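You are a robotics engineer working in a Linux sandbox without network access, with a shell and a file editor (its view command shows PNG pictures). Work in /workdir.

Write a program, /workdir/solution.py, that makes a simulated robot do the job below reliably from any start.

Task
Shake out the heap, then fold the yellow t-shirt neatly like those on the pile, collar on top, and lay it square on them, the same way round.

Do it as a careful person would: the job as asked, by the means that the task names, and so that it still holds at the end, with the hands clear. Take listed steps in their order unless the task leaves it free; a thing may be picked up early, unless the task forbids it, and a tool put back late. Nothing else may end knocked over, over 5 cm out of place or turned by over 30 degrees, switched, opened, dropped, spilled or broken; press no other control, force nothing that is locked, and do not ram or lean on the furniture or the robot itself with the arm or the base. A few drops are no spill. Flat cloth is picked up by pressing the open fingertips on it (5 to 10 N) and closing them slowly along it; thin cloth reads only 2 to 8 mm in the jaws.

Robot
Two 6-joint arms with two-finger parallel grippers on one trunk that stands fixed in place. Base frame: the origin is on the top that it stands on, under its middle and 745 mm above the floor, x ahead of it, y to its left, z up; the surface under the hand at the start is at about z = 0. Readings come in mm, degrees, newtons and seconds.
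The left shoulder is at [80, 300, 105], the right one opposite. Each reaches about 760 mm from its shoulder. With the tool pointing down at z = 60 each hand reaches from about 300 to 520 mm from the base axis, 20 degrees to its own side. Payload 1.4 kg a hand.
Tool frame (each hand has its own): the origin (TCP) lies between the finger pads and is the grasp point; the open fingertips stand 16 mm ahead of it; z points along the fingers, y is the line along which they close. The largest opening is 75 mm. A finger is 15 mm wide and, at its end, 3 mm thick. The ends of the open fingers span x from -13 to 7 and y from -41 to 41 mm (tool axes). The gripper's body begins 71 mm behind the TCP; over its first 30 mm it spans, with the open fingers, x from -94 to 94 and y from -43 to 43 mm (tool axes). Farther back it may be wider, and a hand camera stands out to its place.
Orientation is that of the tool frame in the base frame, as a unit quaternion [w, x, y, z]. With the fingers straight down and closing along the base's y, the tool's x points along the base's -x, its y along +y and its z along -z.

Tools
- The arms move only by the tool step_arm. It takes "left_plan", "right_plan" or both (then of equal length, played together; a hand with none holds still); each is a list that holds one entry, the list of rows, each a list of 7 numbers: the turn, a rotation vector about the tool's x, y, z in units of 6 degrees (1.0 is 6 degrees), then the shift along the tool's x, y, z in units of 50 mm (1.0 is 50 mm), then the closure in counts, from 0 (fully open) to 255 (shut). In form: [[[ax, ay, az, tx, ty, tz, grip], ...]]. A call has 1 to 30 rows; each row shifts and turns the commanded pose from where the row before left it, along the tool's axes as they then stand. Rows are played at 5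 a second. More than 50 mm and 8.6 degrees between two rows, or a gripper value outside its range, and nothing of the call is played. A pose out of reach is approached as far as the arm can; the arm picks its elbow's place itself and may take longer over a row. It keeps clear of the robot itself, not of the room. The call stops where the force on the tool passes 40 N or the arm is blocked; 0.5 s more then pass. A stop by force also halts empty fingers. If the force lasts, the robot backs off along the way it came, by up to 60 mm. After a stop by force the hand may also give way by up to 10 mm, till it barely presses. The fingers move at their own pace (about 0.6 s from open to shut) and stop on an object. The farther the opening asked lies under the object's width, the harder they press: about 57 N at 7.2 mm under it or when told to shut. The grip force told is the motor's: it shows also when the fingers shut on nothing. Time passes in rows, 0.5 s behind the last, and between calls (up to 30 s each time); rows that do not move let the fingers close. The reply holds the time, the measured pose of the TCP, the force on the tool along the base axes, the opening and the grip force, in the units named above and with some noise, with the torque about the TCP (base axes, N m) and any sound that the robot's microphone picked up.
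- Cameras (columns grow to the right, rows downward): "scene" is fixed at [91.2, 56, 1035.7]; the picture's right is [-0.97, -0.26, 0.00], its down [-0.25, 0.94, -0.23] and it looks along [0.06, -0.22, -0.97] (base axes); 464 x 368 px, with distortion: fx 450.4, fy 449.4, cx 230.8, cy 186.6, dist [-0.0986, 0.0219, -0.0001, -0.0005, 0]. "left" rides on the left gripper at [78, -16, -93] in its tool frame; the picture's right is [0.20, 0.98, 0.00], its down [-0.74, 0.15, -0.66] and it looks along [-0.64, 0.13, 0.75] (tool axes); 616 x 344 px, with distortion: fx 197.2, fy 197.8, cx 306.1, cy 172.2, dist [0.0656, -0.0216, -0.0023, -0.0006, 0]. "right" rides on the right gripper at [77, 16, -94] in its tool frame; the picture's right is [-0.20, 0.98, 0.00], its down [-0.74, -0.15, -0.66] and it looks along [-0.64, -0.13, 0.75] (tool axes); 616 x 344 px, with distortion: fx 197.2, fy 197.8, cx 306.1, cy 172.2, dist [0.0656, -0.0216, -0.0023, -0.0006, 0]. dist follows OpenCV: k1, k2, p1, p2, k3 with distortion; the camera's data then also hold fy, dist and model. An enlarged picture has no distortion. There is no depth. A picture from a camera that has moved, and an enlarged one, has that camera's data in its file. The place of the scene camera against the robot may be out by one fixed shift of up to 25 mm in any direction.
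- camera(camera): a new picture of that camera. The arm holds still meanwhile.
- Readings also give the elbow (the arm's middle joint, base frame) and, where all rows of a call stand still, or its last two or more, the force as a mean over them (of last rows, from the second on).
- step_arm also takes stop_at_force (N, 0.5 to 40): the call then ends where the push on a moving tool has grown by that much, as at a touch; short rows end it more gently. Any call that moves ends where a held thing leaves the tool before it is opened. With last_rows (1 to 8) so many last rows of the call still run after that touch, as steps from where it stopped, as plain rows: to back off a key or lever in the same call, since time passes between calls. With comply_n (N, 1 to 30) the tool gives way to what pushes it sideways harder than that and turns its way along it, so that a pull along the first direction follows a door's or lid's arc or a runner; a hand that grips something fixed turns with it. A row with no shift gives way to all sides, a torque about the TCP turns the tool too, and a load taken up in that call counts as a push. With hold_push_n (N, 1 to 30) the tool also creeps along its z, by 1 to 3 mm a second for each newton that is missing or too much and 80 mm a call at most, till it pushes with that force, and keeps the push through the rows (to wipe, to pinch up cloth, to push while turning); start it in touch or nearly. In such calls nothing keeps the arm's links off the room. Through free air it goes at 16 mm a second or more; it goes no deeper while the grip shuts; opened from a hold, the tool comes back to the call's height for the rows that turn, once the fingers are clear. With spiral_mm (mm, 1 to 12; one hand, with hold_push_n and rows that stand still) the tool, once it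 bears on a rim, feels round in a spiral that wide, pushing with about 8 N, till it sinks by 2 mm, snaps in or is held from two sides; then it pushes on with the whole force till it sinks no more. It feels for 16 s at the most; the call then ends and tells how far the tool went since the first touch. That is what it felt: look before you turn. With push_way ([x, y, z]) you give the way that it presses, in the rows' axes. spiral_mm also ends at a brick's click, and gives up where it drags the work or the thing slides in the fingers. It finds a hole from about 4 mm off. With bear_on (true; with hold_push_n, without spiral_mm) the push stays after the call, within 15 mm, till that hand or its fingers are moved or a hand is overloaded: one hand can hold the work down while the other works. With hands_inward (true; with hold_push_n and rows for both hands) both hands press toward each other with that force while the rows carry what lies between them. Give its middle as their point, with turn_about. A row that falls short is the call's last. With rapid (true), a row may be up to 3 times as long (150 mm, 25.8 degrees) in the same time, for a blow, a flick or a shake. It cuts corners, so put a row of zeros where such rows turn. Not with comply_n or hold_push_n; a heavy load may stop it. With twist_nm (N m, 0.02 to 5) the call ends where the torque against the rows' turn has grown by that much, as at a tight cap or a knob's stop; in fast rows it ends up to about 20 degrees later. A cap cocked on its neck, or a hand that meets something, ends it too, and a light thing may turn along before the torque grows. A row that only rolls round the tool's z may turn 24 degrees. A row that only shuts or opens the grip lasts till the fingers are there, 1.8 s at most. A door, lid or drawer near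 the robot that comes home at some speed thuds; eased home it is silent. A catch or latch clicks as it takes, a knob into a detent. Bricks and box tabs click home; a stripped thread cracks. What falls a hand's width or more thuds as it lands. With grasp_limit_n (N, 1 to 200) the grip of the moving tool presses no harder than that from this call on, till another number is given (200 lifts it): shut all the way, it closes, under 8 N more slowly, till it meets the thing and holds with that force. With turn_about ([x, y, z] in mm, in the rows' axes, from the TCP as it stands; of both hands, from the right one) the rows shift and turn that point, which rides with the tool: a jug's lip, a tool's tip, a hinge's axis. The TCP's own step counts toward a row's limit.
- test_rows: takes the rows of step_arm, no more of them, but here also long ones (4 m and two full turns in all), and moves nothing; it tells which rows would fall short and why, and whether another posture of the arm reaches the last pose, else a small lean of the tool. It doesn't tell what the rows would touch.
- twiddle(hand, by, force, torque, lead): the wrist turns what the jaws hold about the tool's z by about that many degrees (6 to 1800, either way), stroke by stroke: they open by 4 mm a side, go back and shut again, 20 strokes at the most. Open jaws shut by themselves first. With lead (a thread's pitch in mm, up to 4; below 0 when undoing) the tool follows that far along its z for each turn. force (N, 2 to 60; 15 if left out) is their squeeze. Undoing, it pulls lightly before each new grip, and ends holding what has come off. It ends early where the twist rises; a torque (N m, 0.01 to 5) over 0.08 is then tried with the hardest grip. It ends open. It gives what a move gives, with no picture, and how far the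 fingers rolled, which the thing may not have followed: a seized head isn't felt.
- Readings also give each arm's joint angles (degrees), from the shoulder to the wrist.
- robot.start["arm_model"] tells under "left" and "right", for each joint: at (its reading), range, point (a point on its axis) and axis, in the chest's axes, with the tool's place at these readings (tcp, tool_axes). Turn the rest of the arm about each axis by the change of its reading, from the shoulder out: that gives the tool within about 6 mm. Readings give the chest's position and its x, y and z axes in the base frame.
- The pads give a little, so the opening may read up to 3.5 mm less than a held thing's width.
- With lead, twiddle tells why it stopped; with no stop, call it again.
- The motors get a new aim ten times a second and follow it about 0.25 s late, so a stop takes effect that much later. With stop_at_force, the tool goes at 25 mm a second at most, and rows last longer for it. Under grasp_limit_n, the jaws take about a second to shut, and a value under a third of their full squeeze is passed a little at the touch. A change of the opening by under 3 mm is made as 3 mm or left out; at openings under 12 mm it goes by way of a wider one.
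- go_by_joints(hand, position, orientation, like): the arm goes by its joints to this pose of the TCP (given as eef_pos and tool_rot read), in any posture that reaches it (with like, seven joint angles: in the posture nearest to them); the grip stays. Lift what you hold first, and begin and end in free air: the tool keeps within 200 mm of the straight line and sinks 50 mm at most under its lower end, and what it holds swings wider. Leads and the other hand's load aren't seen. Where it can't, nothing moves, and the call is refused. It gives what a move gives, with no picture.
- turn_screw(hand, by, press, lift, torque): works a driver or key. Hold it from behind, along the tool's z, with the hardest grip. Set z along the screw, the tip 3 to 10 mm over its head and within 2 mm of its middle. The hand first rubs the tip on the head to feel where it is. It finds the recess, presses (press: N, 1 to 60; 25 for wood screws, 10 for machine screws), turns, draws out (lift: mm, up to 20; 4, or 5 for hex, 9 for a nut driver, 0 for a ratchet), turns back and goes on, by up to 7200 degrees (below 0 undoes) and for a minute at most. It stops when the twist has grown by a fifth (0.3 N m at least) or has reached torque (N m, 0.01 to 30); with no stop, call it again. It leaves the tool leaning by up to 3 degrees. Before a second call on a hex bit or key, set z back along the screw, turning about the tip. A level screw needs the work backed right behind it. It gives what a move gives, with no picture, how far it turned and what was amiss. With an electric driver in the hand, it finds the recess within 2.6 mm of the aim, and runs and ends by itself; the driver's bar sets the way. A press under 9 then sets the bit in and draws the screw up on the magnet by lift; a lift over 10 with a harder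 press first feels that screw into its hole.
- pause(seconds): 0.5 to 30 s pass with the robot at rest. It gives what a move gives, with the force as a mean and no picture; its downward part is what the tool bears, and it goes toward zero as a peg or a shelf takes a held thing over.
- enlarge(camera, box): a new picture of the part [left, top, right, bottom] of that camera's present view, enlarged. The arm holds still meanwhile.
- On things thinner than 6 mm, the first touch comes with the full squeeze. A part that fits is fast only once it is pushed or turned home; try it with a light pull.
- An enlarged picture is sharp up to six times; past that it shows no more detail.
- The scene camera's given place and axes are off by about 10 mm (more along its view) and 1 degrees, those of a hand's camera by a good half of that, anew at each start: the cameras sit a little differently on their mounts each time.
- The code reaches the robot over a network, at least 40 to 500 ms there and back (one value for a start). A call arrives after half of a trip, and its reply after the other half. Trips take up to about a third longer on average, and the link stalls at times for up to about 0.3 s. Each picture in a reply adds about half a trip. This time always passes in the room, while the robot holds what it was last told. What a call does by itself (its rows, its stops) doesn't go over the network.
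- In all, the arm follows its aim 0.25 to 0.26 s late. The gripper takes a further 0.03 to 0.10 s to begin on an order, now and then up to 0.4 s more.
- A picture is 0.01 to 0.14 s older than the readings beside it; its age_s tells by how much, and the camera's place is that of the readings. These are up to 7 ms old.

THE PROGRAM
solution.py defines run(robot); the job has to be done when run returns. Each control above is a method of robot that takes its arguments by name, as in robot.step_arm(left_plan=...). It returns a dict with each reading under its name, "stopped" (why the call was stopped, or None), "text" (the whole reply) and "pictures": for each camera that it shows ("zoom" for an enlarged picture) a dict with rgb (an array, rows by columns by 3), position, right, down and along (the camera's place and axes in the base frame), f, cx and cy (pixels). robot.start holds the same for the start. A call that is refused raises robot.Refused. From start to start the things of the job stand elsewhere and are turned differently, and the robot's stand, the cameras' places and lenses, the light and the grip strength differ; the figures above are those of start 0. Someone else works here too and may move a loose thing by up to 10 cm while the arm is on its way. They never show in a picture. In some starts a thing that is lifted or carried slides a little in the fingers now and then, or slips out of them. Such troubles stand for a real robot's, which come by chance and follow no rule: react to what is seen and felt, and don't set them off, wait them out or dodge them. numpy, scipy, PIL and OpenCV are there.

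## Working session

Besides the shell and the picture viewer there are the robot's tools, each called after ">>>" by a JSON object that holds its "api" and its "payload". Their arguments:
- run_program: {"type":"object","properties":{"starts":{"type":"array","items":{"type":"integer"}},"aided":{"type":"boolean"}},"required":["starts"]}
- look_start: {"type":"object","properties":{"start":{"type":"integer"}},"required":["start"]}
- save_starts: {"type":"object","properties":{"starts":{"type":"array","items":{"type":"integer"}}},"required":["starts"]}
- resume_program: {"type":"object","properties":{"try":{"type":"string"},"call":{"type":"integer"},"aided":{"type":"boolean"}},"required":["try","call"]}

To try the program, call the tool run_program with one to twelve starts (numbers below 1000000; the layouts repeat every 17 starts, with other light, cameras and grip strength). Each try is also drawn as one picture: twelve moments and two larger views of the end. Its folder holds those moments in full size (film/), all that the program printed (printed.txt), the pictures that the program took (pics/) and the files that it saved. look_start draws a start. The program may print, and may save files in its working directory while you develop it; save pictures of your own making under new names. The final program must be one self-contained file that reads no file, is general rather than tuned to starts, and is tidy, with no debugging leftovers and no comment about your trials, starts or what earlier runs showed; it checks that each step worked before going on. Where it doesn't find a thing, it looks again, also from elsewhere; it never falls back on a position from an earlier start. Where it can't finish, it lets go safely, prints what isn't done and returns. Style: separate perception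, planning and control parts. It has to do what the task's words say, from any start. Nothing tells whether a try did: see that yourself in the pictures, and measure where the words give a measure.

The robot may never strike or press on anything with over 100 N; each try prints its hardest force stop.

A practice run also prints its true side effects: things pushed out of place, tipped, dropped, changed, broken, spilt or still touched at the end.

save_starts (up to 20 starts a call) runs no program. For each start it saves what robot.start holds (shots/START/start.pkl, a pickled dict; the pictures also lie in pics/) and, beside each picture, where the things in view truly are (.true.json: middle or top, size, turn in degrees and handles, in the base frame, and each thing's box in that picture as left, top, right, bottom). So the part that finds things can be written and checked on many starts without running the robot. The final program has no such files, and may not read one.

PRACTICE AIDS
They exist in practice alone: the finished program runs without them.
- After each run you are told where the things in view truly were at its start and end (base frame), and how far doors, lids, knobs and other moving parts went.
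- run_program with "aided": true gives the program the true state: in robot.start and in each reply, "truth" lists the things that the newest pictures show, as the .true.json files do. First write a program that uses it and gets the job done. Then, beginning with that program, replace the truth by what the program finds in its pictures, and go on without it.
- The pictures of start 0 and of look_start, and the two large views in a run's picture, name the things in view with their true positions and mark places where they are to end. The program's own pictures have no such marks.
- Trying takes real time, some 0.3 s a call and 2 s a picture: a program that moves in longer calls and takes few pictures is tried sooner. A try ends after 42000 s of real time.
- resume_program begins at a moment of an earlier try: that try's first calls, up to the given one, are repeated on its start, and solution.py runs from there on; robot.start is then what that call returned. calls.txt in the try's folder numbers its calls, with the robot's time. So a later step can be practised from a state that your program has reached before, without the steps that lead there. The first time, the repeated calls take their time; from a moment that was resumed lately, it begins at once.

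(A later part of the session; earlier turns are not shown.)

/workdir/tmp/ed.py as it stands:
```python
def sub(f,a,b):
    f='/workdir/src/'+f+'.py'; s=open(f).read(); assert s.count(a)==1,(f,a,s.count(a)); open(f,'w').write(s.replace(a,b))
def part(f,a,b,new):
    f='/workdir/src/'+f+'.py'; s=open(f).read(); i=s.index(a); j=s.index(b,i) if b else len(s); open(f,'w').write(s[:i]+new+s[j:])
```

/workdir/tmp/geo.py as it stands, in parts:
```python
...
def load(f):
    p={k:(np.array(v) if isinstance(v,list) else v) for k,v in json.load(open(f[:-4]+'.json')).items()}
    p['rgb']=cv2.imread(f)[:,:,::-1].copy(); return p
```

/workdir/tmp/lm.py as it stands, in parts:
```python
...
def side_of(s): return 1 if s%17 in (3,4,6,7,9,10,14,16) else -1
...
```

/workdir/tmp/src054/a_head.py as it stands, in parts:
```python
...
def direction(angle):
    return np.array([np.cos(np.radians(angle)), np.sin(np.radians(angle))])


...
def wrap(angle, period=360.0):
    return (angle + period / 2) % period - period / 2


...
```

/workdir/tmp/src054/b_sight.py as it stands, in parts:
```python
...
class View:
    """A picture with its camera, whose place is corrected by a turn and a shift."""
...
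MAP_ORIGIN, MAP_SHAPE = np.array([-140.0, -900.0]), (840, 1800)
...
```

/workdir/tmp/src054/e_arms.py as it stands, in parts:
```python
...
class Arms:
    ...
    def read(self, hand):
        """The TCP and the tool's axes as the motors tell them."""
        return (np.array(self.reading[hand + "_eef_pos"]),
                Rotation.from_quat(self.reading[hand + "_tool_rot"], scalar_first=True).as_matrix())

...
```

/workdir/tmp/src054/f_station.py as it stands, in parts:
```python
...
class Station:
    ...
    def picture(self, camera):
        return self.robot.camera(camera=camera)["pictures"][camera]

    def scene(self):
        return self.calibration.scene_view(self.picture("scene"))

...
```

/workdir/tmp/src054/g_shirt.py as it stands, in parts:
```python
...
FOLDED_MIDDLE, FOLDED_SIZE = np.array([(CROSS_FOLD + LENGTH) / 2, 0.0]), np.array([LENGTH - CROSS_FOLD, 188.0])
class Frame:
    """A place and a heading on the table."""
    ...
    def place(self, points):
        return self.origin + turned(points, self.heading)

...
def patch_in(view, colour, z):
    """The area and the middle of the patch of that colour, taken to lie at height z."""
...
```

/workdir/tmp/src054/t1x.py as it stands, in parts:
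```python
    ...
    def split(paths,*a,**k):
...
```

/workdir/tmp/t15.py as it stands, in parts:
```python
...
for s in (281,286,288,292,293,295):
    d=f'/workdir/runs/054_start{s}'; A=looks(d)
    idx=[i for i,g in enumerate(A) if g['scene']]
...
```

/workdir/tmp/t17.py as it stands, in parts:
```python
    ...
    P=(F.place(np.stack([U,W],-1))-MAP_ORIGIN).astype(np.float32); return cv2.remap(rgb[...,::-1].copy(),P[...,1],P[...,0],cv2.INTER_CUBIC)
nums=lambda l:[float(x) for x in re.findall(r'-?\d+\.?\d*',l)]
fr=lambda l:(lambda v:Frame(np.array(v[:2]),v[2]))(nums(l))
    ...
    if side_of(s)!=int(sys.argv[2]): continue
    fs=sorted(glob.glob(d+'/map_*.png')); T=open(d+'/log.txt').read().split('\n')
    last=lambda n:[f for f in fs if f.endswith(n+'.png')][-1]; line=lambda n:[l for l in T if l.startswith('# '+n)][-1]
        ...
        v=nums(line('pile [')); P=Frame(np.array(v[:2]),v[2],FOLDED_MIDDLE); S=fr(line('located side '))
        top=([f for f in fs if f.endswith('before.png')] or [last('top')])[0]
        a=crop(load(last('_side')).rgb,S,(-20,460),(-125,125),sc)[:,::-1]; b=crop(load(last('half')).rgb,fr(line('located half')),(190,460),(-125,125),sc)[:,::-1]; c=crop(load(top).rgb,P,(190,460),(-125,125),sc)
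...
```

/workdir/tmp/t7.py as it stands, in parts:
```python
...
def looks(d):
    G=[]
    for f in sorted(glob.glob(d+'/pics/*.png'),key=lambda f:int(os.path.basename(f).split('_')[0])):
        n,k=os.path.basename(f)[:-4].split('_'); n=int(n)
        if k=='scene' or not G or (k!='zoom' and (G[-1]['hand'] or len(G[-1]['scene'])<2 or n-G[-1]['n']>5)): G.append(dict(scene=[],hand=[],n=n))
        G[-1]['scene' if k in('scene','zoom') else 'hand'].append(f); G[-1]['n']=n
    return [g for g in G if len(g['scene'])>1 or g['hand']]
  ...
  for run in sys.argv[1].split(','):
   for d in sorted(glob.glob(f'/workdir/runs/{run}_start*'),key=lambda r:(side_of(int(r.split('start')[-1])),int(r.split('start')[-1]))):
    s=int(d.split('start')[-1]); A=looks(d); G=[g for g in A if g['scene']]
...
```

View /workdir/tmp/a.png

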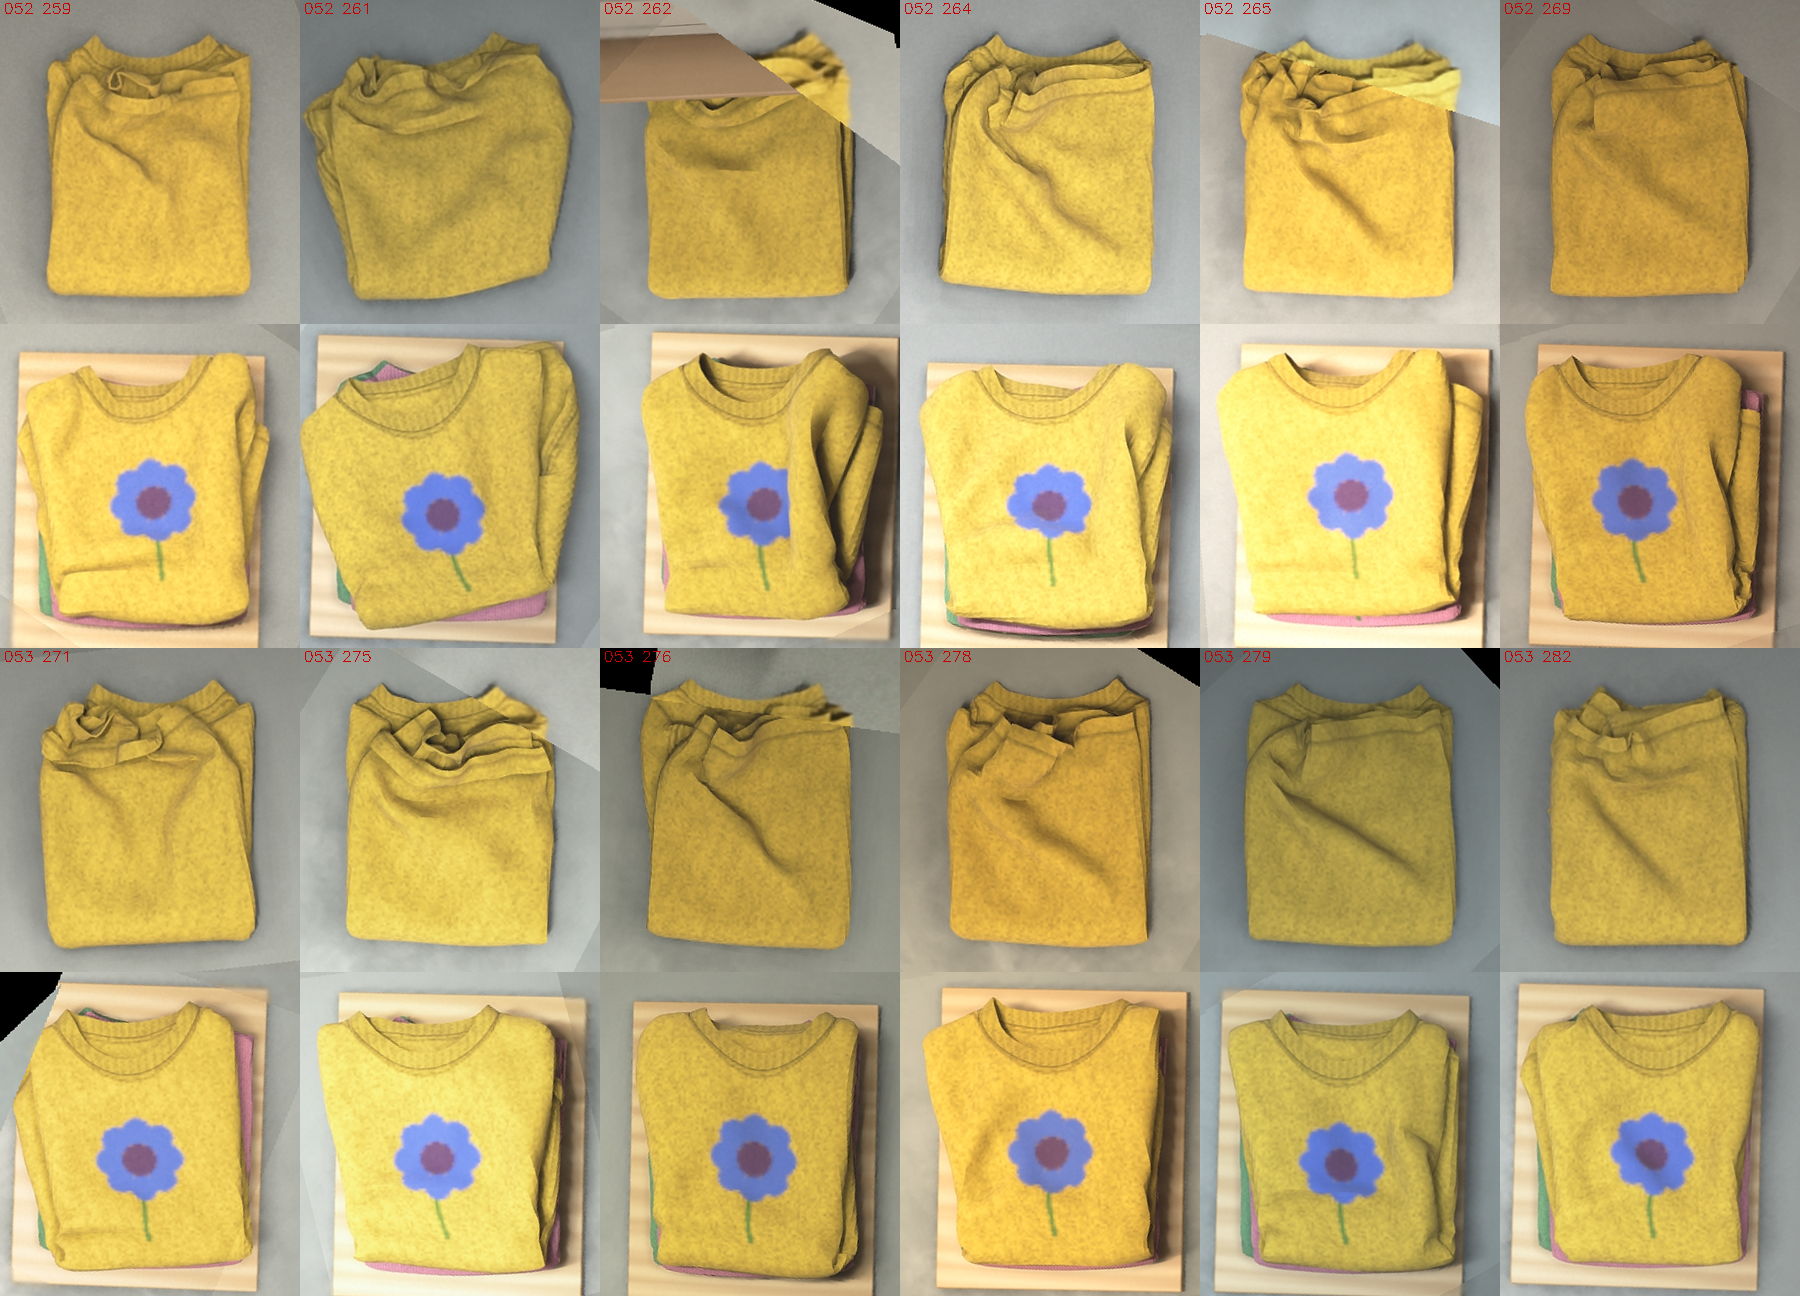

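```bash
cd /workdir/tmp; cat e62.py | cut -c1-260; echo ------; cat e64.py | cut -c1-260; for s in 052_start259 052_start262 052_start264 052_start265 052_start269 053_start271 053_start275 053_start276 053_start278 053_start279 053_start282; do echo $s; grep -E "^# (located half|take|pinched|opened|pile \[)" ../runs/$s/log.txt | awk '/located half/{f=1} f' | sed 's/array//g; s/  */ /g' | cut -c1-230 | grep -v "^# pile" ; done
```

```text
from ed import *
part('j_job','    def square_up(self):','    def lies_square(','''    def square_up(self):
        """Tucks in the lower half where it has sprung out, on the side that was folded first; gives the shirt as it then lies."""
        place, side = self.pile.place(FOLDED_MIDDLE), self.first_side
        top = self.see_top(place)
        for _ in range(2):
            u, line, excess = bulge(top, self.pile, side)
            excess = V.get('tuck') or excess  # DEV
            if NEAT_BULGE < excess < WORST_BULGE:
                self.station.robot.show('before', top.rgb, [], [top.outline, self.pile.place(PILED)])  # DEV
                self.station.robot.note('bulge', side, round(u), round(line), round(excess))  # DEV
                with contextlib.suppress(NoWay):
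                    self.handler.tuck(tucks(self.cell, self.pile, side, u, line, excess))
                    top = self.see_top(place)
        return top

''')
part('j_job','    def turn_over(self):','    def fold_side(','''    def turn_over(self):
        """Hangs the shirt up by one side, and again by the fold that this gives while it does not lie spread in its place."""
        self.stage('2', 'sidehang')  # DEV
        for number in range(3):
            self.check(self.insist(self.hang_by_side, number > 0) > FOLDED_FIT, "the shirt did not land flat when it was turned over")
            self.stage(f'2{"abcd"[number]}', 'rehang')  # DEV
            if number < V.get('rehang', 0): continue  # DEV
            marks = SPREAD_MARKS if number else SPREAD_MARKS + [COLLAR_MARK]
            if covers(self.cloth, self.frame, marks, self.cell.open_side) and 292 < self.frame.place([CROSS_FOLD, 0])[0] < 336:
                return

''')
part('g_shirt','def lies_spread(','def flat_edge(','''def covers(cloth, frame, marks, side):
    """Whether the cloth lies on all these points of a shirt, as far as they are seen; their v counts towards that side."""
    points = frame.place(np.array(marks) * [1, side])
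    return ((lookup(cloth.inside, points) > 0) | ~lookup(cloth.seen, points)).all()


''')
sub('g_shirt','''FOLDED_MIDDLE, FOLDED_SIZE =''','''# Points near the hem's corner, on the flank and on the sleeve of one side, and on the collar's peak of the other.
SPREAD_MARKS, COLLAR_MARK = [(22, HALF_WIDTH - 27), (80, HALF_WIDTH - 21), (305, 190)], (416, -48)
FOLDED_MIDDLE, FOLDED_SIZE =''')
sub('i_plans','np.clip(handy - pile.heading, -24, 24)','np.clip(handy - pile.heading, -32, 24)')
sub('i_plans','else (1.0, -5.0))','else (0.0, -4.0))')
sub('i_plans','aims = ((-7, 0), (-4, 15)) if','aims = ((-7, 0), (-7, 15)) if')
------
from ed import *
sub('b_sight','''    """The yellow cloth; the hue that parts it from wood follows the picture's colour cast, and glare washes it out."""''',
'''    """The yellow cloth, whose hue follows the picture's colour cast; wood is redder and paler, and glare washes the cloth out."""''')
sub('b_sight','''    return cloth | hue_mask(rgb, (max(hue, 50) + 3, 80)''','''    cloth &= hue_mask(rgb, (hue - 1.5, 80), 0.0) | hue_mask(rgb, (0, 80), 0.72 * saturation)
    return cloth | hue_mask(rgb, (max(hue, 50) + 3, 80)''')
sub('i_plans','''    """The choices of poses in which to let go at the end of a course: the mirror image of the pinch is best."""''',
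'''    """The choices of poses in which to let go at the end of a course: the mirror image of the pinch is best.

    The arm sags as it arrives, so poses cost more in which the gripper's body is close over the table.
    """''')
sub('i_plans','''    return cell.choices(hand, np.array(tip), closed[3] + turn - skew, slack, sense * np.array([48, 34, 18, 0, -18, -36]),
                        turned(lean, turn), (-sense * STROKE_ROOM, 0.0))
''','''    pairs, costs = cell.choices(hand, np.array(tip), closed[3] + turn - skew, slack, sense * np.array([48, 34, 18, 0, -18, -36]),
                                turned(lean, turn), (-sense * STROKE_ROOM, 0.0))
    lowest = pairs[:, 0, 2] + (tool_axes(pairs[:, 0])[:, 2] @ BODY_CORNERS.T).min(1) if len(pairs) else 0.0
    return pairs, costs + np.maximum(21 - lowest, 0) / 2
''')
sub('c_reach','''SHOULDER_HEIGHT, SHOULDER_OFFSET =''','''BODY_CORNERS = np.array([[-94.0, -20.0, -71.0], [-94.0, 20.0, -71.0]])
SHOULDER_HEIGHT, SHOULDER_OFFSET =''')
sub('i_plans','np.array((4.5, -1.0) if','np.array((3.0, -3.0) if')
sub('i_plans','held + (CROSS_FOLD - fold) / 2 - 7\n','held + (CROSS_FOLD - fold) / 2 - (7 if crosswise(frame) else 4)\n')
sub('i_plans','TUCK_OPENING, SPRINGBACK = 55.0, 30.0','TUCK_OPENING, SPRINGBACK = 55.0, 24.0')
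sub('j_job','NEAT_BULGE, WORST_BULGE = 11.5, 45.0','NEAT_BULGE, WORST_BULGE = 14.0, 45.0')
052_start259
# located half [273.9 184.3] -86.8 0.96 34699.0
# take {'left': ([216.7, -68.5, 14.8, 12.2, 46.1, -4.9]), 'right': ([353.5, -58.9, 15.8, -5.8, -5.4, -14. ])} {'left': ([303.3, 191. , 79.1, -79.4, 53.1, -22.6]), 'right': ([360.3, 33.4, 78.1, -61.4, 21.1, 61.6])}
# pinched left Scoop 48 lag -4.8 gap 7.0 [ 8.6 -3. 9.7]
# pinched right Scoop 48 lag -4.7 gap 7.0 [-9.3 -3.8 1.6]
# opened [48, 48] [6.5, 6.5]
052_start262
# located half [280.2 184. ] -86.3 0.84 31091.0
# take {'left': ([225.4, -67.9, 14.8, 12.7, 46.1, -4.5]), 'right': ([362.2, -57.2, 15.8, -5.3, -5.3, -14.1])} {'left': ([291.5, 170.7, 78.9, -78.2, 54.3, -25.5]), 'right': ([351.7, 13.5, 78.1, -60.2, 19.8, 62. ])}
# pinched left Scoop 48 lag -6.5 gap 6.6 [ 8.3 -4.8 8.5]
# pinched right Scoop 48 lag -4.3 gap 6.6 [-9.4 -3.4 1.9]
# opened [48, 48] [6.2, 6.2]
052_start264
# located half [314.1 186.5] -93.2 0.89 34994.0
# take {'left': ([227.5, -62.8, 15.3, 5.8, 41.3, -10.4]), 'right': ([364.8, -69. , 16.1, -12.2, -10.9, -12.5])} {'left': ([311.5, 181.2, 79.1, -86.8, 49.7, -29.3]), 'right': ([344.7, 22.8, 79.5, -68.8, 39. , 32.3])}
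# pinched left Scoop 48 lag -6.6 gap 6.9 [ 7.8 -5.9 7.2]
# pinched right Scoop 48 lag -2.5 gap 6.9 [-9.6 -0.5 0.3]
# opened [48, 48] [6.3, 6.6]
052_start265
# located half [297.8 181.1] -90.2 0.89 35662.0
# take {'left': ([226. , -68.6, 14.8, 8.8, 45.7, -7.6]), 'right': ([363.2, -67.2, 15.8, -9.2, -6.3, -13.7])} {'left': ([288.6, 183.1, 79.1, -81.2, 52.3, -24.2]), 'right': ([337.2, 28.7, 79.5, -63.2, 35.6, 35.9])}
# pinched left Scoop 48 lag -7.9 gap 6.5 [ 9. -6.6 10.5]
# pinched right Scoop 48 lag -2.7 gap 6.8 [-6.6 -1.7 1.1]
# opened [48, 48] [6.1, 6.1]
052_start269
# located half [298.4 185.2] -90.9 0.95 33811.0
# take {'left': ([224.9, -62.9, 15.3, 8.1, 41.6, -8.7]), 'right': ([360.7, -63.2, 15.5, -18.9, -4.7, -13.7])} {'left': ([290.4, 184.1, 79.1, -80.5, 52.6, -23.7]), 'right': ([342.2, 29. , 79.5, -53.5, 29.1, 41.4])}
# pinched left Scoop 48 lag -5.0 gap 7.0 [ 7.1 -4. 6.7]
# pinched right Scoop 48 lag -2.0 gap 5.9 [-6.9 0.2 0.9]
# opened [48, 48] [6.4, 5.1]
053_start271
# located half [309. 175.2] -95.0 0.97 36027.0
# take {'left': ([222.6, -66.4, 16.2, 4. , 28.9, -12.5]), 'right': ([357.8, -78.2, 16.1, -32. , -14.5, -8.1])} {'left': ([298.7, 178.6, 79.1, -83.3, 51.4, -26.2]), 'right': ([341.6, 22.5, 79.5, -65.3, 36.9, 34.6])}
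# pinched left Scoop 48 lag -8.5 gap 6.2 [ 6.5 -8.1 8.4]
# pinched right Scoop 48 lag -2.1 gap 7.2 [-7.7 2.3 0.5]
# opened [48, 48] [6.0, 4.8]
053_start275
# located half [306.3 183.1] -93.3 0.94 34805.0
# take {'left': ([223.4, -62.3, 16.2, 5.7, 29.3, -11.7]), 'right': ([358.8, -70.2, 16.1, -30.3, -14.2, -8.5])} {'left': ([303.2, 173.3, 79.5, -81.8, 50.9, -16.9]), 'right': ([353.2, 15.9, 78.5, -63.8, 25.4, 57.1])}
# pinched left Scoop 48 lag -9.5 gap 6.3 [ 7.5 -8.8 8.3]
# pinched right Scoop 48 lag -4.1 gap 7.3 [-10.9 1.6 0.6]
# opened [48, 48] [6.1, 6.3]
053_start276
# located half [298. 187.3] -91.1 0.99 35863.0
# take {'left': ([224.5, -59.3, 16. , 7.9, 33.7, -10. ]), 'right': ([359.2, -60.9, 15.5, -28.1, -6.8, -12.8])} {'left': ([308.6, 182.7, 79.3, -80.7, 51.9, -19.8]), 'right': ([362.2, 24.8, 78.1, -62.7, 22.4, 61.1])}
# pinched left Scoop 48 lag -8.2 gap 7.5 [ 8.7 -7.1 10.8]
# pinched right Scoop 48 lag -3.7 gap 4.2 [-5.6 -1.2 3. ]
# pinched right Scoop 48 lag -1.0 gap 4.3 [-8.2 -3.8 3.1]
# opened [48, 48] [6.6, 3.8]
053_start278
# located half [284.5 193.3] -88.5 0.99 35575.0
# take {'left': ([222.8, -57. , 16. , 10.5, 34.1, -8.4]), 'right': ([357.4, -52.3, 15.5, -25.5, -6.2, -13.1])} {'left': ([290.4, 172.9, 79.3, -75.2, 53.6, -14.8]), 'right': ([358.7, 20.8, 78.1, -57.2, 16.5, 63. ])}
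# pinched left Scoop 48 lag -7.2 gap 6.5 [ 7.6 -5.9 7.2]
# pinched right Scoop 48 lag -5.8 gap 7.5 [-8. -2.6 -0. ]
# opened [48, 48] [6.1, 6.5]
053_start279
# located half [311. 189.8] -92.2 1.0 68725.0
# take {'left': ([358.3, 149.5, 16.5, -56.2, -2. , -15.8]), 'right': ([265.7, 140.3, 15.5, 51.8, 33. , 25. ])} {'left': ([ 336.9, -173.3, 33.1, 51.8, 1.8, -26.8]), 'right': ([ 239.4, -186.4, 28.5, -53.2, 26.4, 44.8])}
# pinched left SlantScoop 47 lag 2.5 gap 4.0 [ 0.9 3.1 -0.9]
# pinched right SlantScoop 53 lag 1.6 gap 3.7 [-3.5 -1.8 4.3]
# opened [48, 48] [3.7, 3.7]
# located half [302.4 187.7] -92.3 0.95 35318.0
# take {'left': ([225.9, -58.6, 16. , 6.7, 33.5, -10.7]), 'right': ([361.5, -63.4, 15.8, -29.3, -10.6, -10.7])} {'left': ([289.9, 166.6, 79.3, -79.3, 52.4, -18.6]), 'right': ([347.2, 10.1, 78.1, -61.3, 21. , 61.6])}
# pinched left Scoop 48 lag -9.2 gap 6.2 [ 7.6 -8.4 5.7]
# pinched right Scoop 48 lag -3.4 gap 6.2 [-7.1 0.1 -0.1]
# opened [48, 48] [5.6, 4.3]
053_start282
# located half [303.1 182.3] -90.8 0.85 33154.0
# take {'left': ([229.8, -64.7, 14.8, 8.2, 45.6, -8.1]), 'right': ([367. , -64.8, 15.8, -9.8, -6.4, -13.6])} {'left': ([300. , 174.3, 78.9, -82. , 52.5, -29. ]), 'right': ([346.2, 18.3, 79.5, -64. , 36.2, 35.4])}
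# pinched left Scoop 48 lag -5.2 gap 6.6 [ 8.2 -4.1 9.3]
# pinched right Scoop 48 lag -2.0 gap 6.3 [-8.4 -0.6 0.7]
# opened [48, 48] [5.0, 5.3]
```

```bash
cd /workdir/runs; diff 052_start259/solution.py 053_start275/solution.py | cut -c1-200 | grep -iE "hold|skip|^> *V|VAR|once" ; grep -n "^HOLDS" -A2 052_start259/solution.py 053_start275/solution.py 054_start281/solution.py; tail -25 053_start275/solution.py; grep -n "def choices" -A45 ../src/c_reach.py; grep -n "def matches" -A32 ../src/c_reach.py
```

```text
052_start259/solution.py:912:HOLDS = ((124, 9, 9), (124, 9, 18), (131, 9, 9), (120, 9, 9), (120, 9, 18), (131, 9, 18), (124, 9, 27), (124, 18, 18), (135, 18, 18),
052_start259/solution.py-913-         (135, 27, 27), (150, 45, 45))
052_start259/solution.py-914-# Row by row as the fingers shut, the shares that are left of a grip's opening, sweep and roll.
--
053_start275/solution.py:914:HOLDS = ((124, 9, 9), (124, 9, 18), (131, 9, 9), (120, 9, 9), (120, 9, 18), (131, 9, 18), (124, 9, 27), (124, 18, 18), (135, 18, 18),
053_start275/solution.py-915-         (135, 27, 27), (150, 45, 45))
053_start275/solution.py-916-# Row by row as the fingers shut, the shares that are left of a grip's opening, sweep and roll.
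--
054_start281/solution.py:915:HOLDS = ((124, 9, 9), (124, 9, 18), (131, 9, 9), (120, 9, 9), (120, 9, 18), (131, 9, 18), (124, 9, 27), (124, 18, 18), (135, 18, 18),
054_start281/solution.py-916-         (135, 27, 27), (150, 45, 45))
054_start281/solution.py-917-# Row by row as the fingers shut, the shares that are left of a grip's opening, sweep and roll.
            print(o,file=s.f,flush=True)
            pickle.dump((s.n,name,kw,{k:v for k,v in r.items() if k!='pictures'}),s.recs); s.recs.flush()
            return r
        return call
    def shirt(s):
        return [t for t in s.truth if 'yellow' in t['name']][0]
def guarded(fn):
    def run(robot):
        r=Log(robot)
        try: fn(r)
        except Exception: r.note(traceback.format_exc())
        print(' '*2500)
    return run
def stream(f):
    f=open(f,'rb'); o=[]
    while True:
        try:o.append(pickle.load(f))
        except EOFError: return o
def dry(J): pass
def things(robot):
    return [(t['name'][7:10],*t['centre'][:2],t.get('yaw',t.get('top_z'))) for t in robot.truth or []]

def run(robot):
    V.clear(); n=start_no(); V.update(once=1)
    guarded(run_job)(robot)
188:    def choices(self, hand, tip, spin, slack=(0, 0), cants=(0.0,), lean=(0.0, 0.0), stroke=(0.0, 0.0)):
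189-        """Poses with the fingertips at a point that can also make a stroke along the line of closing.
190-
191-        Gives pairs of poses, before and after that, and their costs, cheapest first. A cant raises one of the fingers.
192-        """
193-        heading = bearing(tip[:2] - foot(hand))
194-        spins, tilt, cant = np.reshape(np.meshgrid(spin + np.arange(min(slack), max(slack) + 1, 9), range(-52, 49, 4), cants), (3, -1))
195-        leans = tilt * direction(spins) + cant * direction(spins + 90)
196-        poses = on_tips(np.c_[np.tile(tip, (len(spins), 1)), spins, leans.T])
197-        pairs = np.stack([poses, stroked(poses, stroke[0] * obliquity(spins - spin)[:, None], stroke[1]) - 4 * UP], 1)
198-        strain = self.strain(hand, pairs).max(1)
199-        cost = (4 * strain**2 + 1.5 * np.minimum(self.strain(hand, pairs[:, 1] + 70 * UP), 1) + ((spins - spin) / 27)**2
200-                + ((poses[:, 4:] - lean)**2).sum(1) / 40**2 + ((spins - heading) / 110)**2)
201-        order = [k for k in np.argsort(cost) if strain[k] < 0.85 and abs(spins[k] - heading) < 160]
202-        return pairs[order], cost[order]
203-
204-    def gaps(self, lefts, rights):
205-        """The gap between the arms for each pose of the left hand with each pose of the right one."""
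206-        others = self.obstacle("right", rights)[0].reshape(-1, 3)
207-        return np.array([(cdist(balls, others).reshape(len(balls), len(rights), -1) - BALL_RADII[:, None, None] - BALL_RADII)
208-                         .min((0, 2)) for balls in self.obstacle("left", lefts)[0]])
209-
210-    def matches(self, choices, now):
211-        """Ways to pick one pose for each hand with the arms clear of each other, as (cost, poses), cheapest first."""
212-        both = {hand: choices.get(hand, (np.tile(now[hand], (1, 2, 1)), np.zeros(1))) for hand in SIDE}
213-        (lefts, left_cost), (rights, right_cost) = both.values()
214-        if not len(lefts) or not len(rights):
215-            return []
216-        gap = np.minimum(*(self.gaps(lefts[:, k], rights[:, k]) for k in (0, 1)))
217-        cost = np.where(gap > ARM_GAP + 3, left_cost[:, None] + right_cost + np.maximum(2.5 - gap / 20, 0), np.inf)
218-        best = zip(*np.unravel_index(np.argsort(cost, axis=None)[:40], cost.shape))
219-        return [(cost[i, j], {hand: both[hand][0][k, 0] for hand, k in zip(SIDE, (i, j)) if hand in choices})
220-                for i, j in best if np.isfinite(cost[i, j])]
221-
222-    def lean_path(self, hand, path, firm, other):
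223-        """Leans the tool along a path as little as is needed; `firm` marks poses to be kept as they are."""
224-        if self.strain(hand, path, other).max() < 0.7:
225-            return path
226-        shape = LEANS.shape[:2]
227-        effort = (LEANS**2).sum(-1) / 900.0
228-        steps = [(i, j) for i in (-1, 0, 1) for j in (-1, 0, 1)]
229-        pinned = np.flatnonzero(firm)
230-        total, trace = np.zeros(shape), []
231-        for k, p in enumerate(path):
232-            trial = np.broadcast_to(p, shape + (6,)).copy()
233-            trial[..., 4:] += LEANS
210:    def matches(self, choices, now):
211-        """Ways to pick one pose for each hand with the arms clear of each other, as (cost, poses), cheapest first."""
212-        both = {hand: choices.get(hand, (np.tile(now[hand], (1, 2, 1)), np.zeros(1))) for hand in SIDE}
213-        (lefts, left_cost), (rights, right_cost) = both.values()
214-        if not len(lefts) or not len(rights):
215-            return []
216-        gap = np.minimum(*(self.gaps(lefts[:, k], rights[:, k]) for k in (0, 1)))
217-        cost = np.where(gap > ARM_GAP + 3, left_cost[:, None] + right_cost + np.maximum(2.5 - gap / 20, 0), np.inf)
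218-        best = zip(*np.unravel_index(np.argsort(cost, axis=None)[:40], cost.shape))
219-        return [(cost[i, j], {hand: both[hand][0][k, 0] for hand, k in zip(SIDE, (i, j)) if hand in choices})
220-                for i, j in best if np.isfinite(cost[i, j])]
221-
222-    def lean_path(self, hand, path, firm, other):
223-        """Leans the tool along a path as little as is needed; `firm` marks poses to be kept as they are."""
224-        if self.strain(hand, path, other).max() < 0.7:
225-            return path
226-        shape = LEANS.shape[:2]
227-        effort = (LEANS**2).sum(-1) / 900.0
228-        steps = [(i, j) for i in (-1, 0, 1) for j in (-1, 0, 1)]
229-        pinned = np.flatnonzero(firm)
230-        total, trace = np.zeros(shape), []
231-        for k, p in enumerate(path):
232-            trial = np.broadcast_to(p, shape + (6,)).copy()
233-            trial[..., 4:] += LEANS
234-            usable = abs(LEANS).max(-1) <= LEAN_STEP * abs(pinned - k).min()
235-            usable &= (np.linalg.norm(trial[..., 4:], axis=-1) < 112) & (trial[..., 4:] @ unit(p[:2] - foot(hand)) > -45)
236-            usable |= effort == 0
237-            strain = self.strain(hand, trial[usable], (other[0][k], other[1]))
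238-            cost = np.full(shape, 1e9)
239-            cost[usable] = effort[usable] + 10 * strain**2 + 300 * np.maximum(strain - 0.8, 0)
240-            padded = np.pad(total, 1, constant_values=1e12)
241-            options = np.stack([padded[1 + i:1 + i + shape[0], 1 + j:1 + j + shape[1]] + 1.0 * (i * i + j * j)
242-                                for i, j in steps])
```

```bash
cd /workdir/tmp; cat > t18.py <<'E'
from t7 import *
import re
def crop(rgb,F,u,v,sc):
    U,W=np.meshgrid(np.arange(u[1],u[0],-1/sc),np.arange(v[1],v[0],-1/sc),indexing='ij')
    P=(F.place(np.stack([U,W],-1))-MAP_ORIGIN).astype(np.float32); return cv2.remap(rgb[...,::-1].copy(),P[...,1],P[...,0],cv2.INTER_CUBIC)
nums=lambda l:[float(x) for x in re.findall(r'-?\d+\.?\d*',l)]
fr=lambda l:(lambda v:Frame(np.array(v[:2]),v[2]))(nums(l))
R=[]; sc=.85
for run in sys.argv[1].split(','):
  for d in sorted(glob.glob(f'/workdir/runs/{run}_start*')):
    s=int(d.split('start')[-1])
    if side_of(s)!=int(sys.argv[2]): continue
    fs=sorted(glob.glob(d+'/map_*.png')); T=open(d+'/log.txt').read().split('\n')
    last=lambda n:[f for f in fs if f.endswith(n+'.png')][-1]; line=lambda n:[l for l in T if l.startswith('# '+n)][-1]
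    try:
        v=nums(line('pile [')); P=Frame(np.array(v[:2]),v[2],FOLDED_MIDDLE); H=fr(line('located half'))
        top=([f for f in fs if f.endswith('before.png')] or [last('top')])[0]; c=crop(load(top).rgb,P,(190,490),(-125,125),sc).copy()
    except IndexError: continue
    t=np.array(nums(line('take'))).reshape(4,6); sl=wrap(t[:2,3]-H.heading-90,180); lean=[t[k,4:]@direction(t[k,3]) for k in range(4)]; cant=[t[k,4:]@direction(t[k,3]+90) for k in range(4)]
    es=wrap(t[2:,3]-P.heading-90,180)
    cv2.putText(c,f'{run} {s} sl {sl[0]:.0f} {sl[1]:.0f} ln {lean[0]:.0f} {lean[1]:.0f}',(2,11),0,.38,(0,0,200),1)
    cv2.putText(c,f'end {es[0]:.0f} {es[1]:.0f} t {lean[2]:.0f} {lean[3]:.0f} c {cant[2]:.0f} {cant[3]:.0f}',(2,24),0,.38,(0,0,200),1); R.append((round(sl[1]/9)*100+lean[0],c))
ims=[c for _,c in sorted(R,key=lambda r:r[0])]
while len(ims)%9: ims.append(ims[0]*0)
cv2.imwrite('a.png',np.vstack([np.hstack(ims[i:i+9]) for i in range(0,len(ims),9)]))
E
python t18.py 040,042,044,045,046,052,053 1; python - <<'E'
from t7 import *
ims=[]
for s in (281,286,288,292,293,295):
    d=f'/workdir/runs/054_start{s}'; G=[g for g in looks(d) if g['scene']]; k=len(G)-1
    while patch_in(View(picture(G[k]['scene'][0])),pink,44.)[0]<14000: k-=1
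    num=lambda f:int(os.path.basename(f).split('_')[0])
    f=[f for f in sorted(glob.glob(d+'/pics/*scene.png'),key=num) if G[k]['n']<num(f)<num(G[k+1]['scene'][0])]
    print(s,f); im=cv2.resize(cv2.imread(f[-1]),None,fx=1.35,fy=1.35,interpolation=cv2.INTER_CUBIC); cv2.putText(im,str(s),(3,18),0,.6,(0,0,255),2); ims.append(im)
cv2.imwrite('c.png',np.vstack([np.hstack(ims[i:i+3]) for i in (0,3)]))
E
```

```text
281 ['/workdir/runs/054_start281/pics/304_scene.png']
286 ['/workdir/runs/054_start286/pics/279_scene.png']
288 ['/workdir/runs/054_start288/pics/260_scene.png']
292 ['/workdir/runs/054_start292/pics/268_scene.png']
293 ['/workdir/runs/054_start293/pics/322_scene.png']
295 ['/workdir/runs/054_start295/pics/297_scene.png']
```

View /workdir/tmp/a.png

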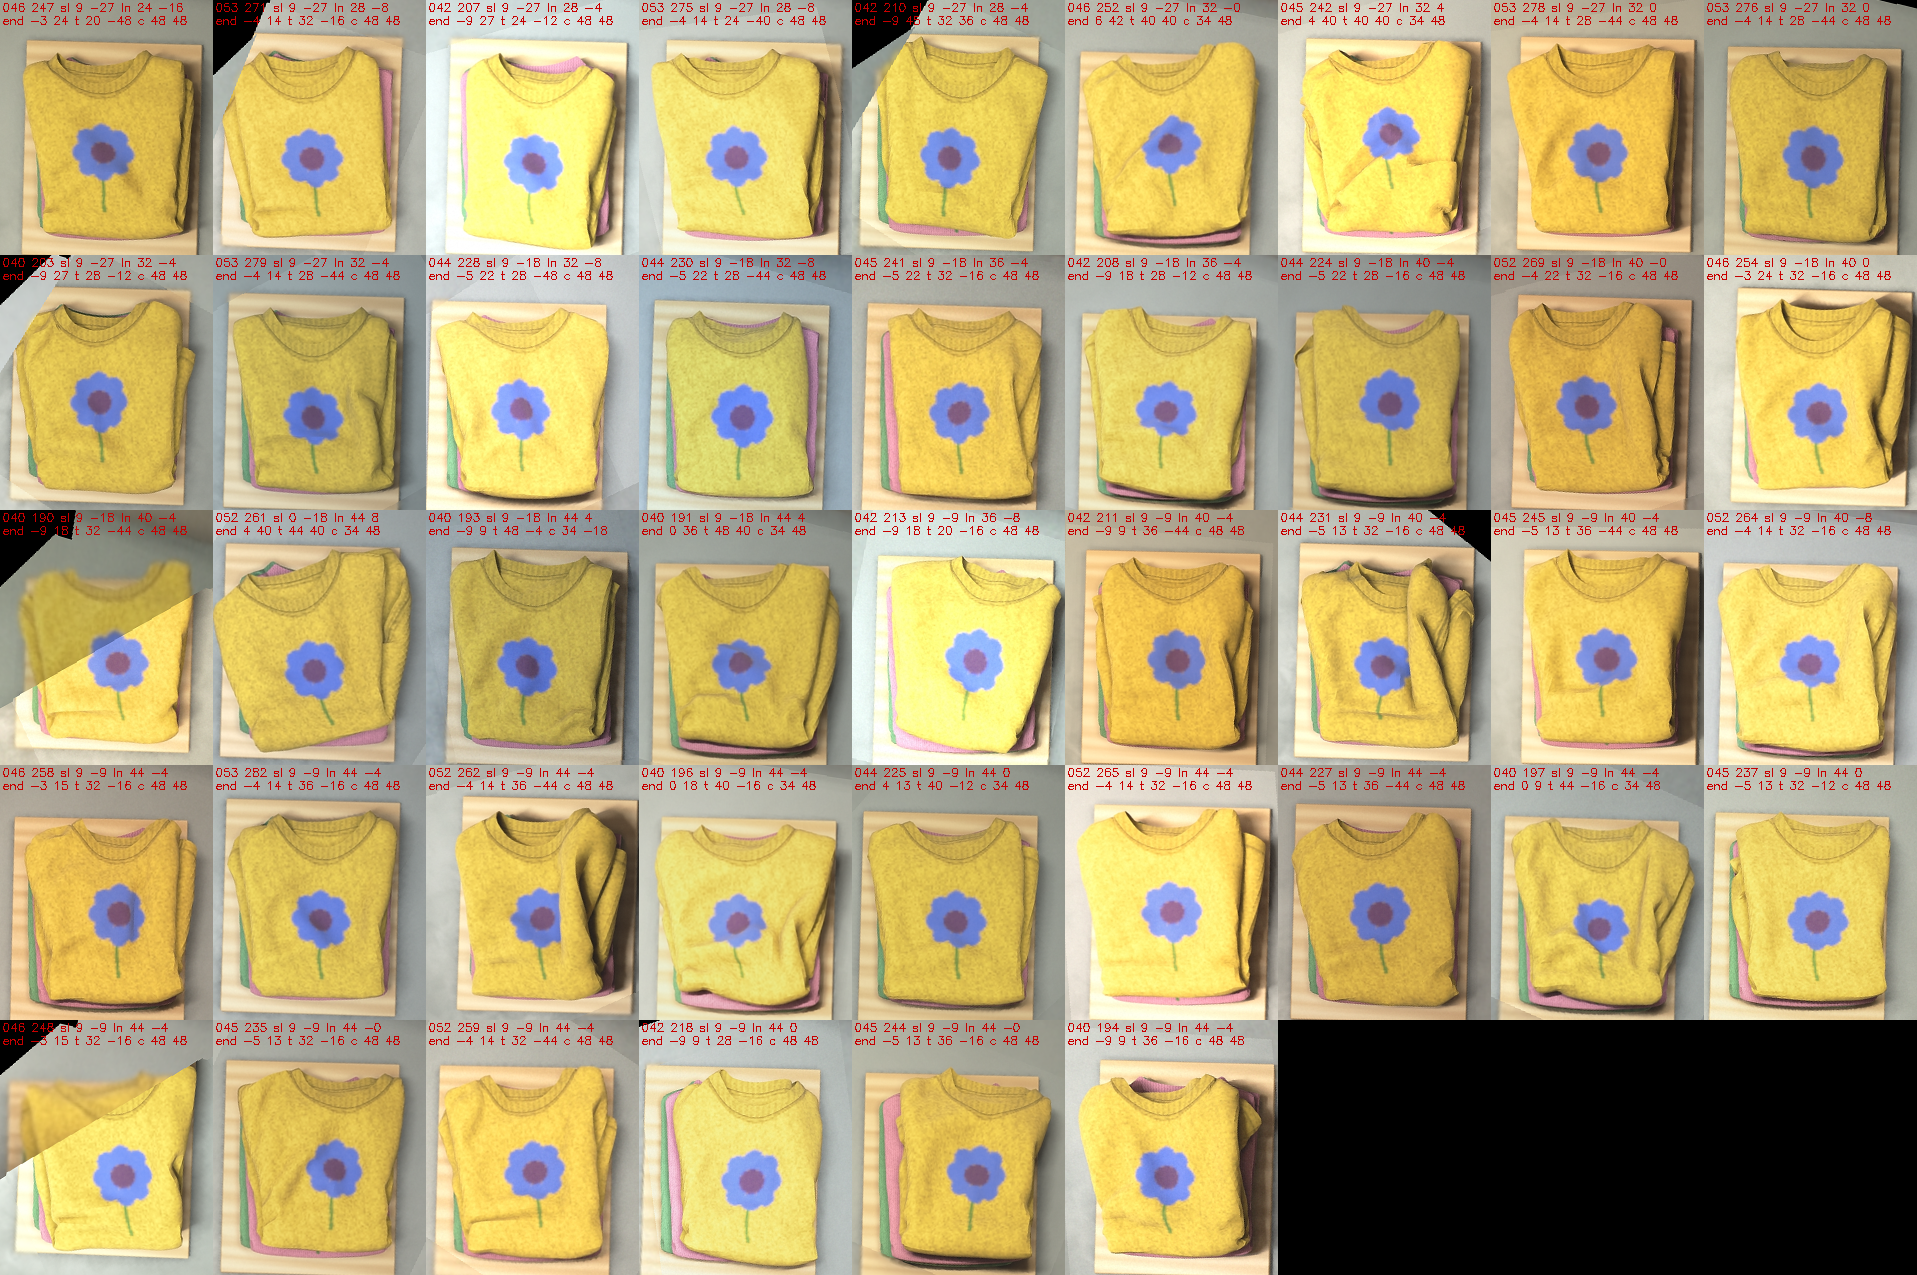

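View /workdir/tmp/c.png

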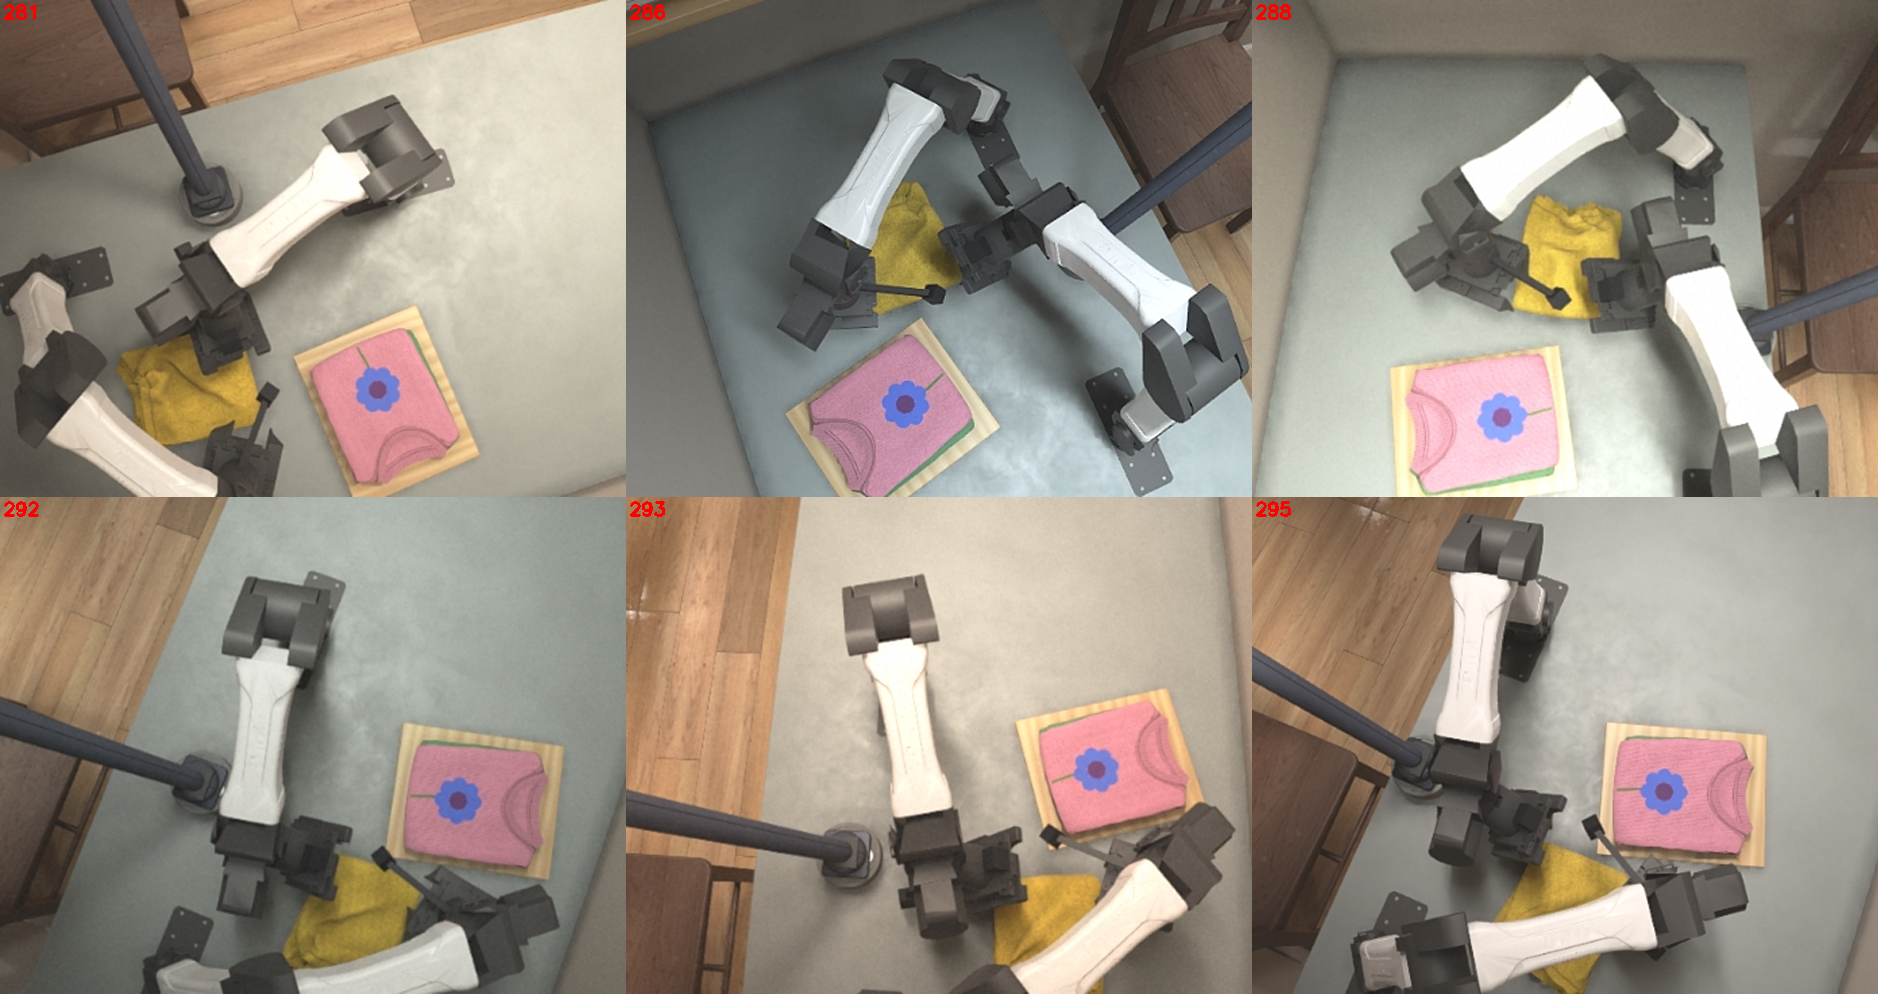

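```bash
cd /workdir/tmp; python t18.py 042,044,045,046,052,053 -1
```

```text
(no output)
```

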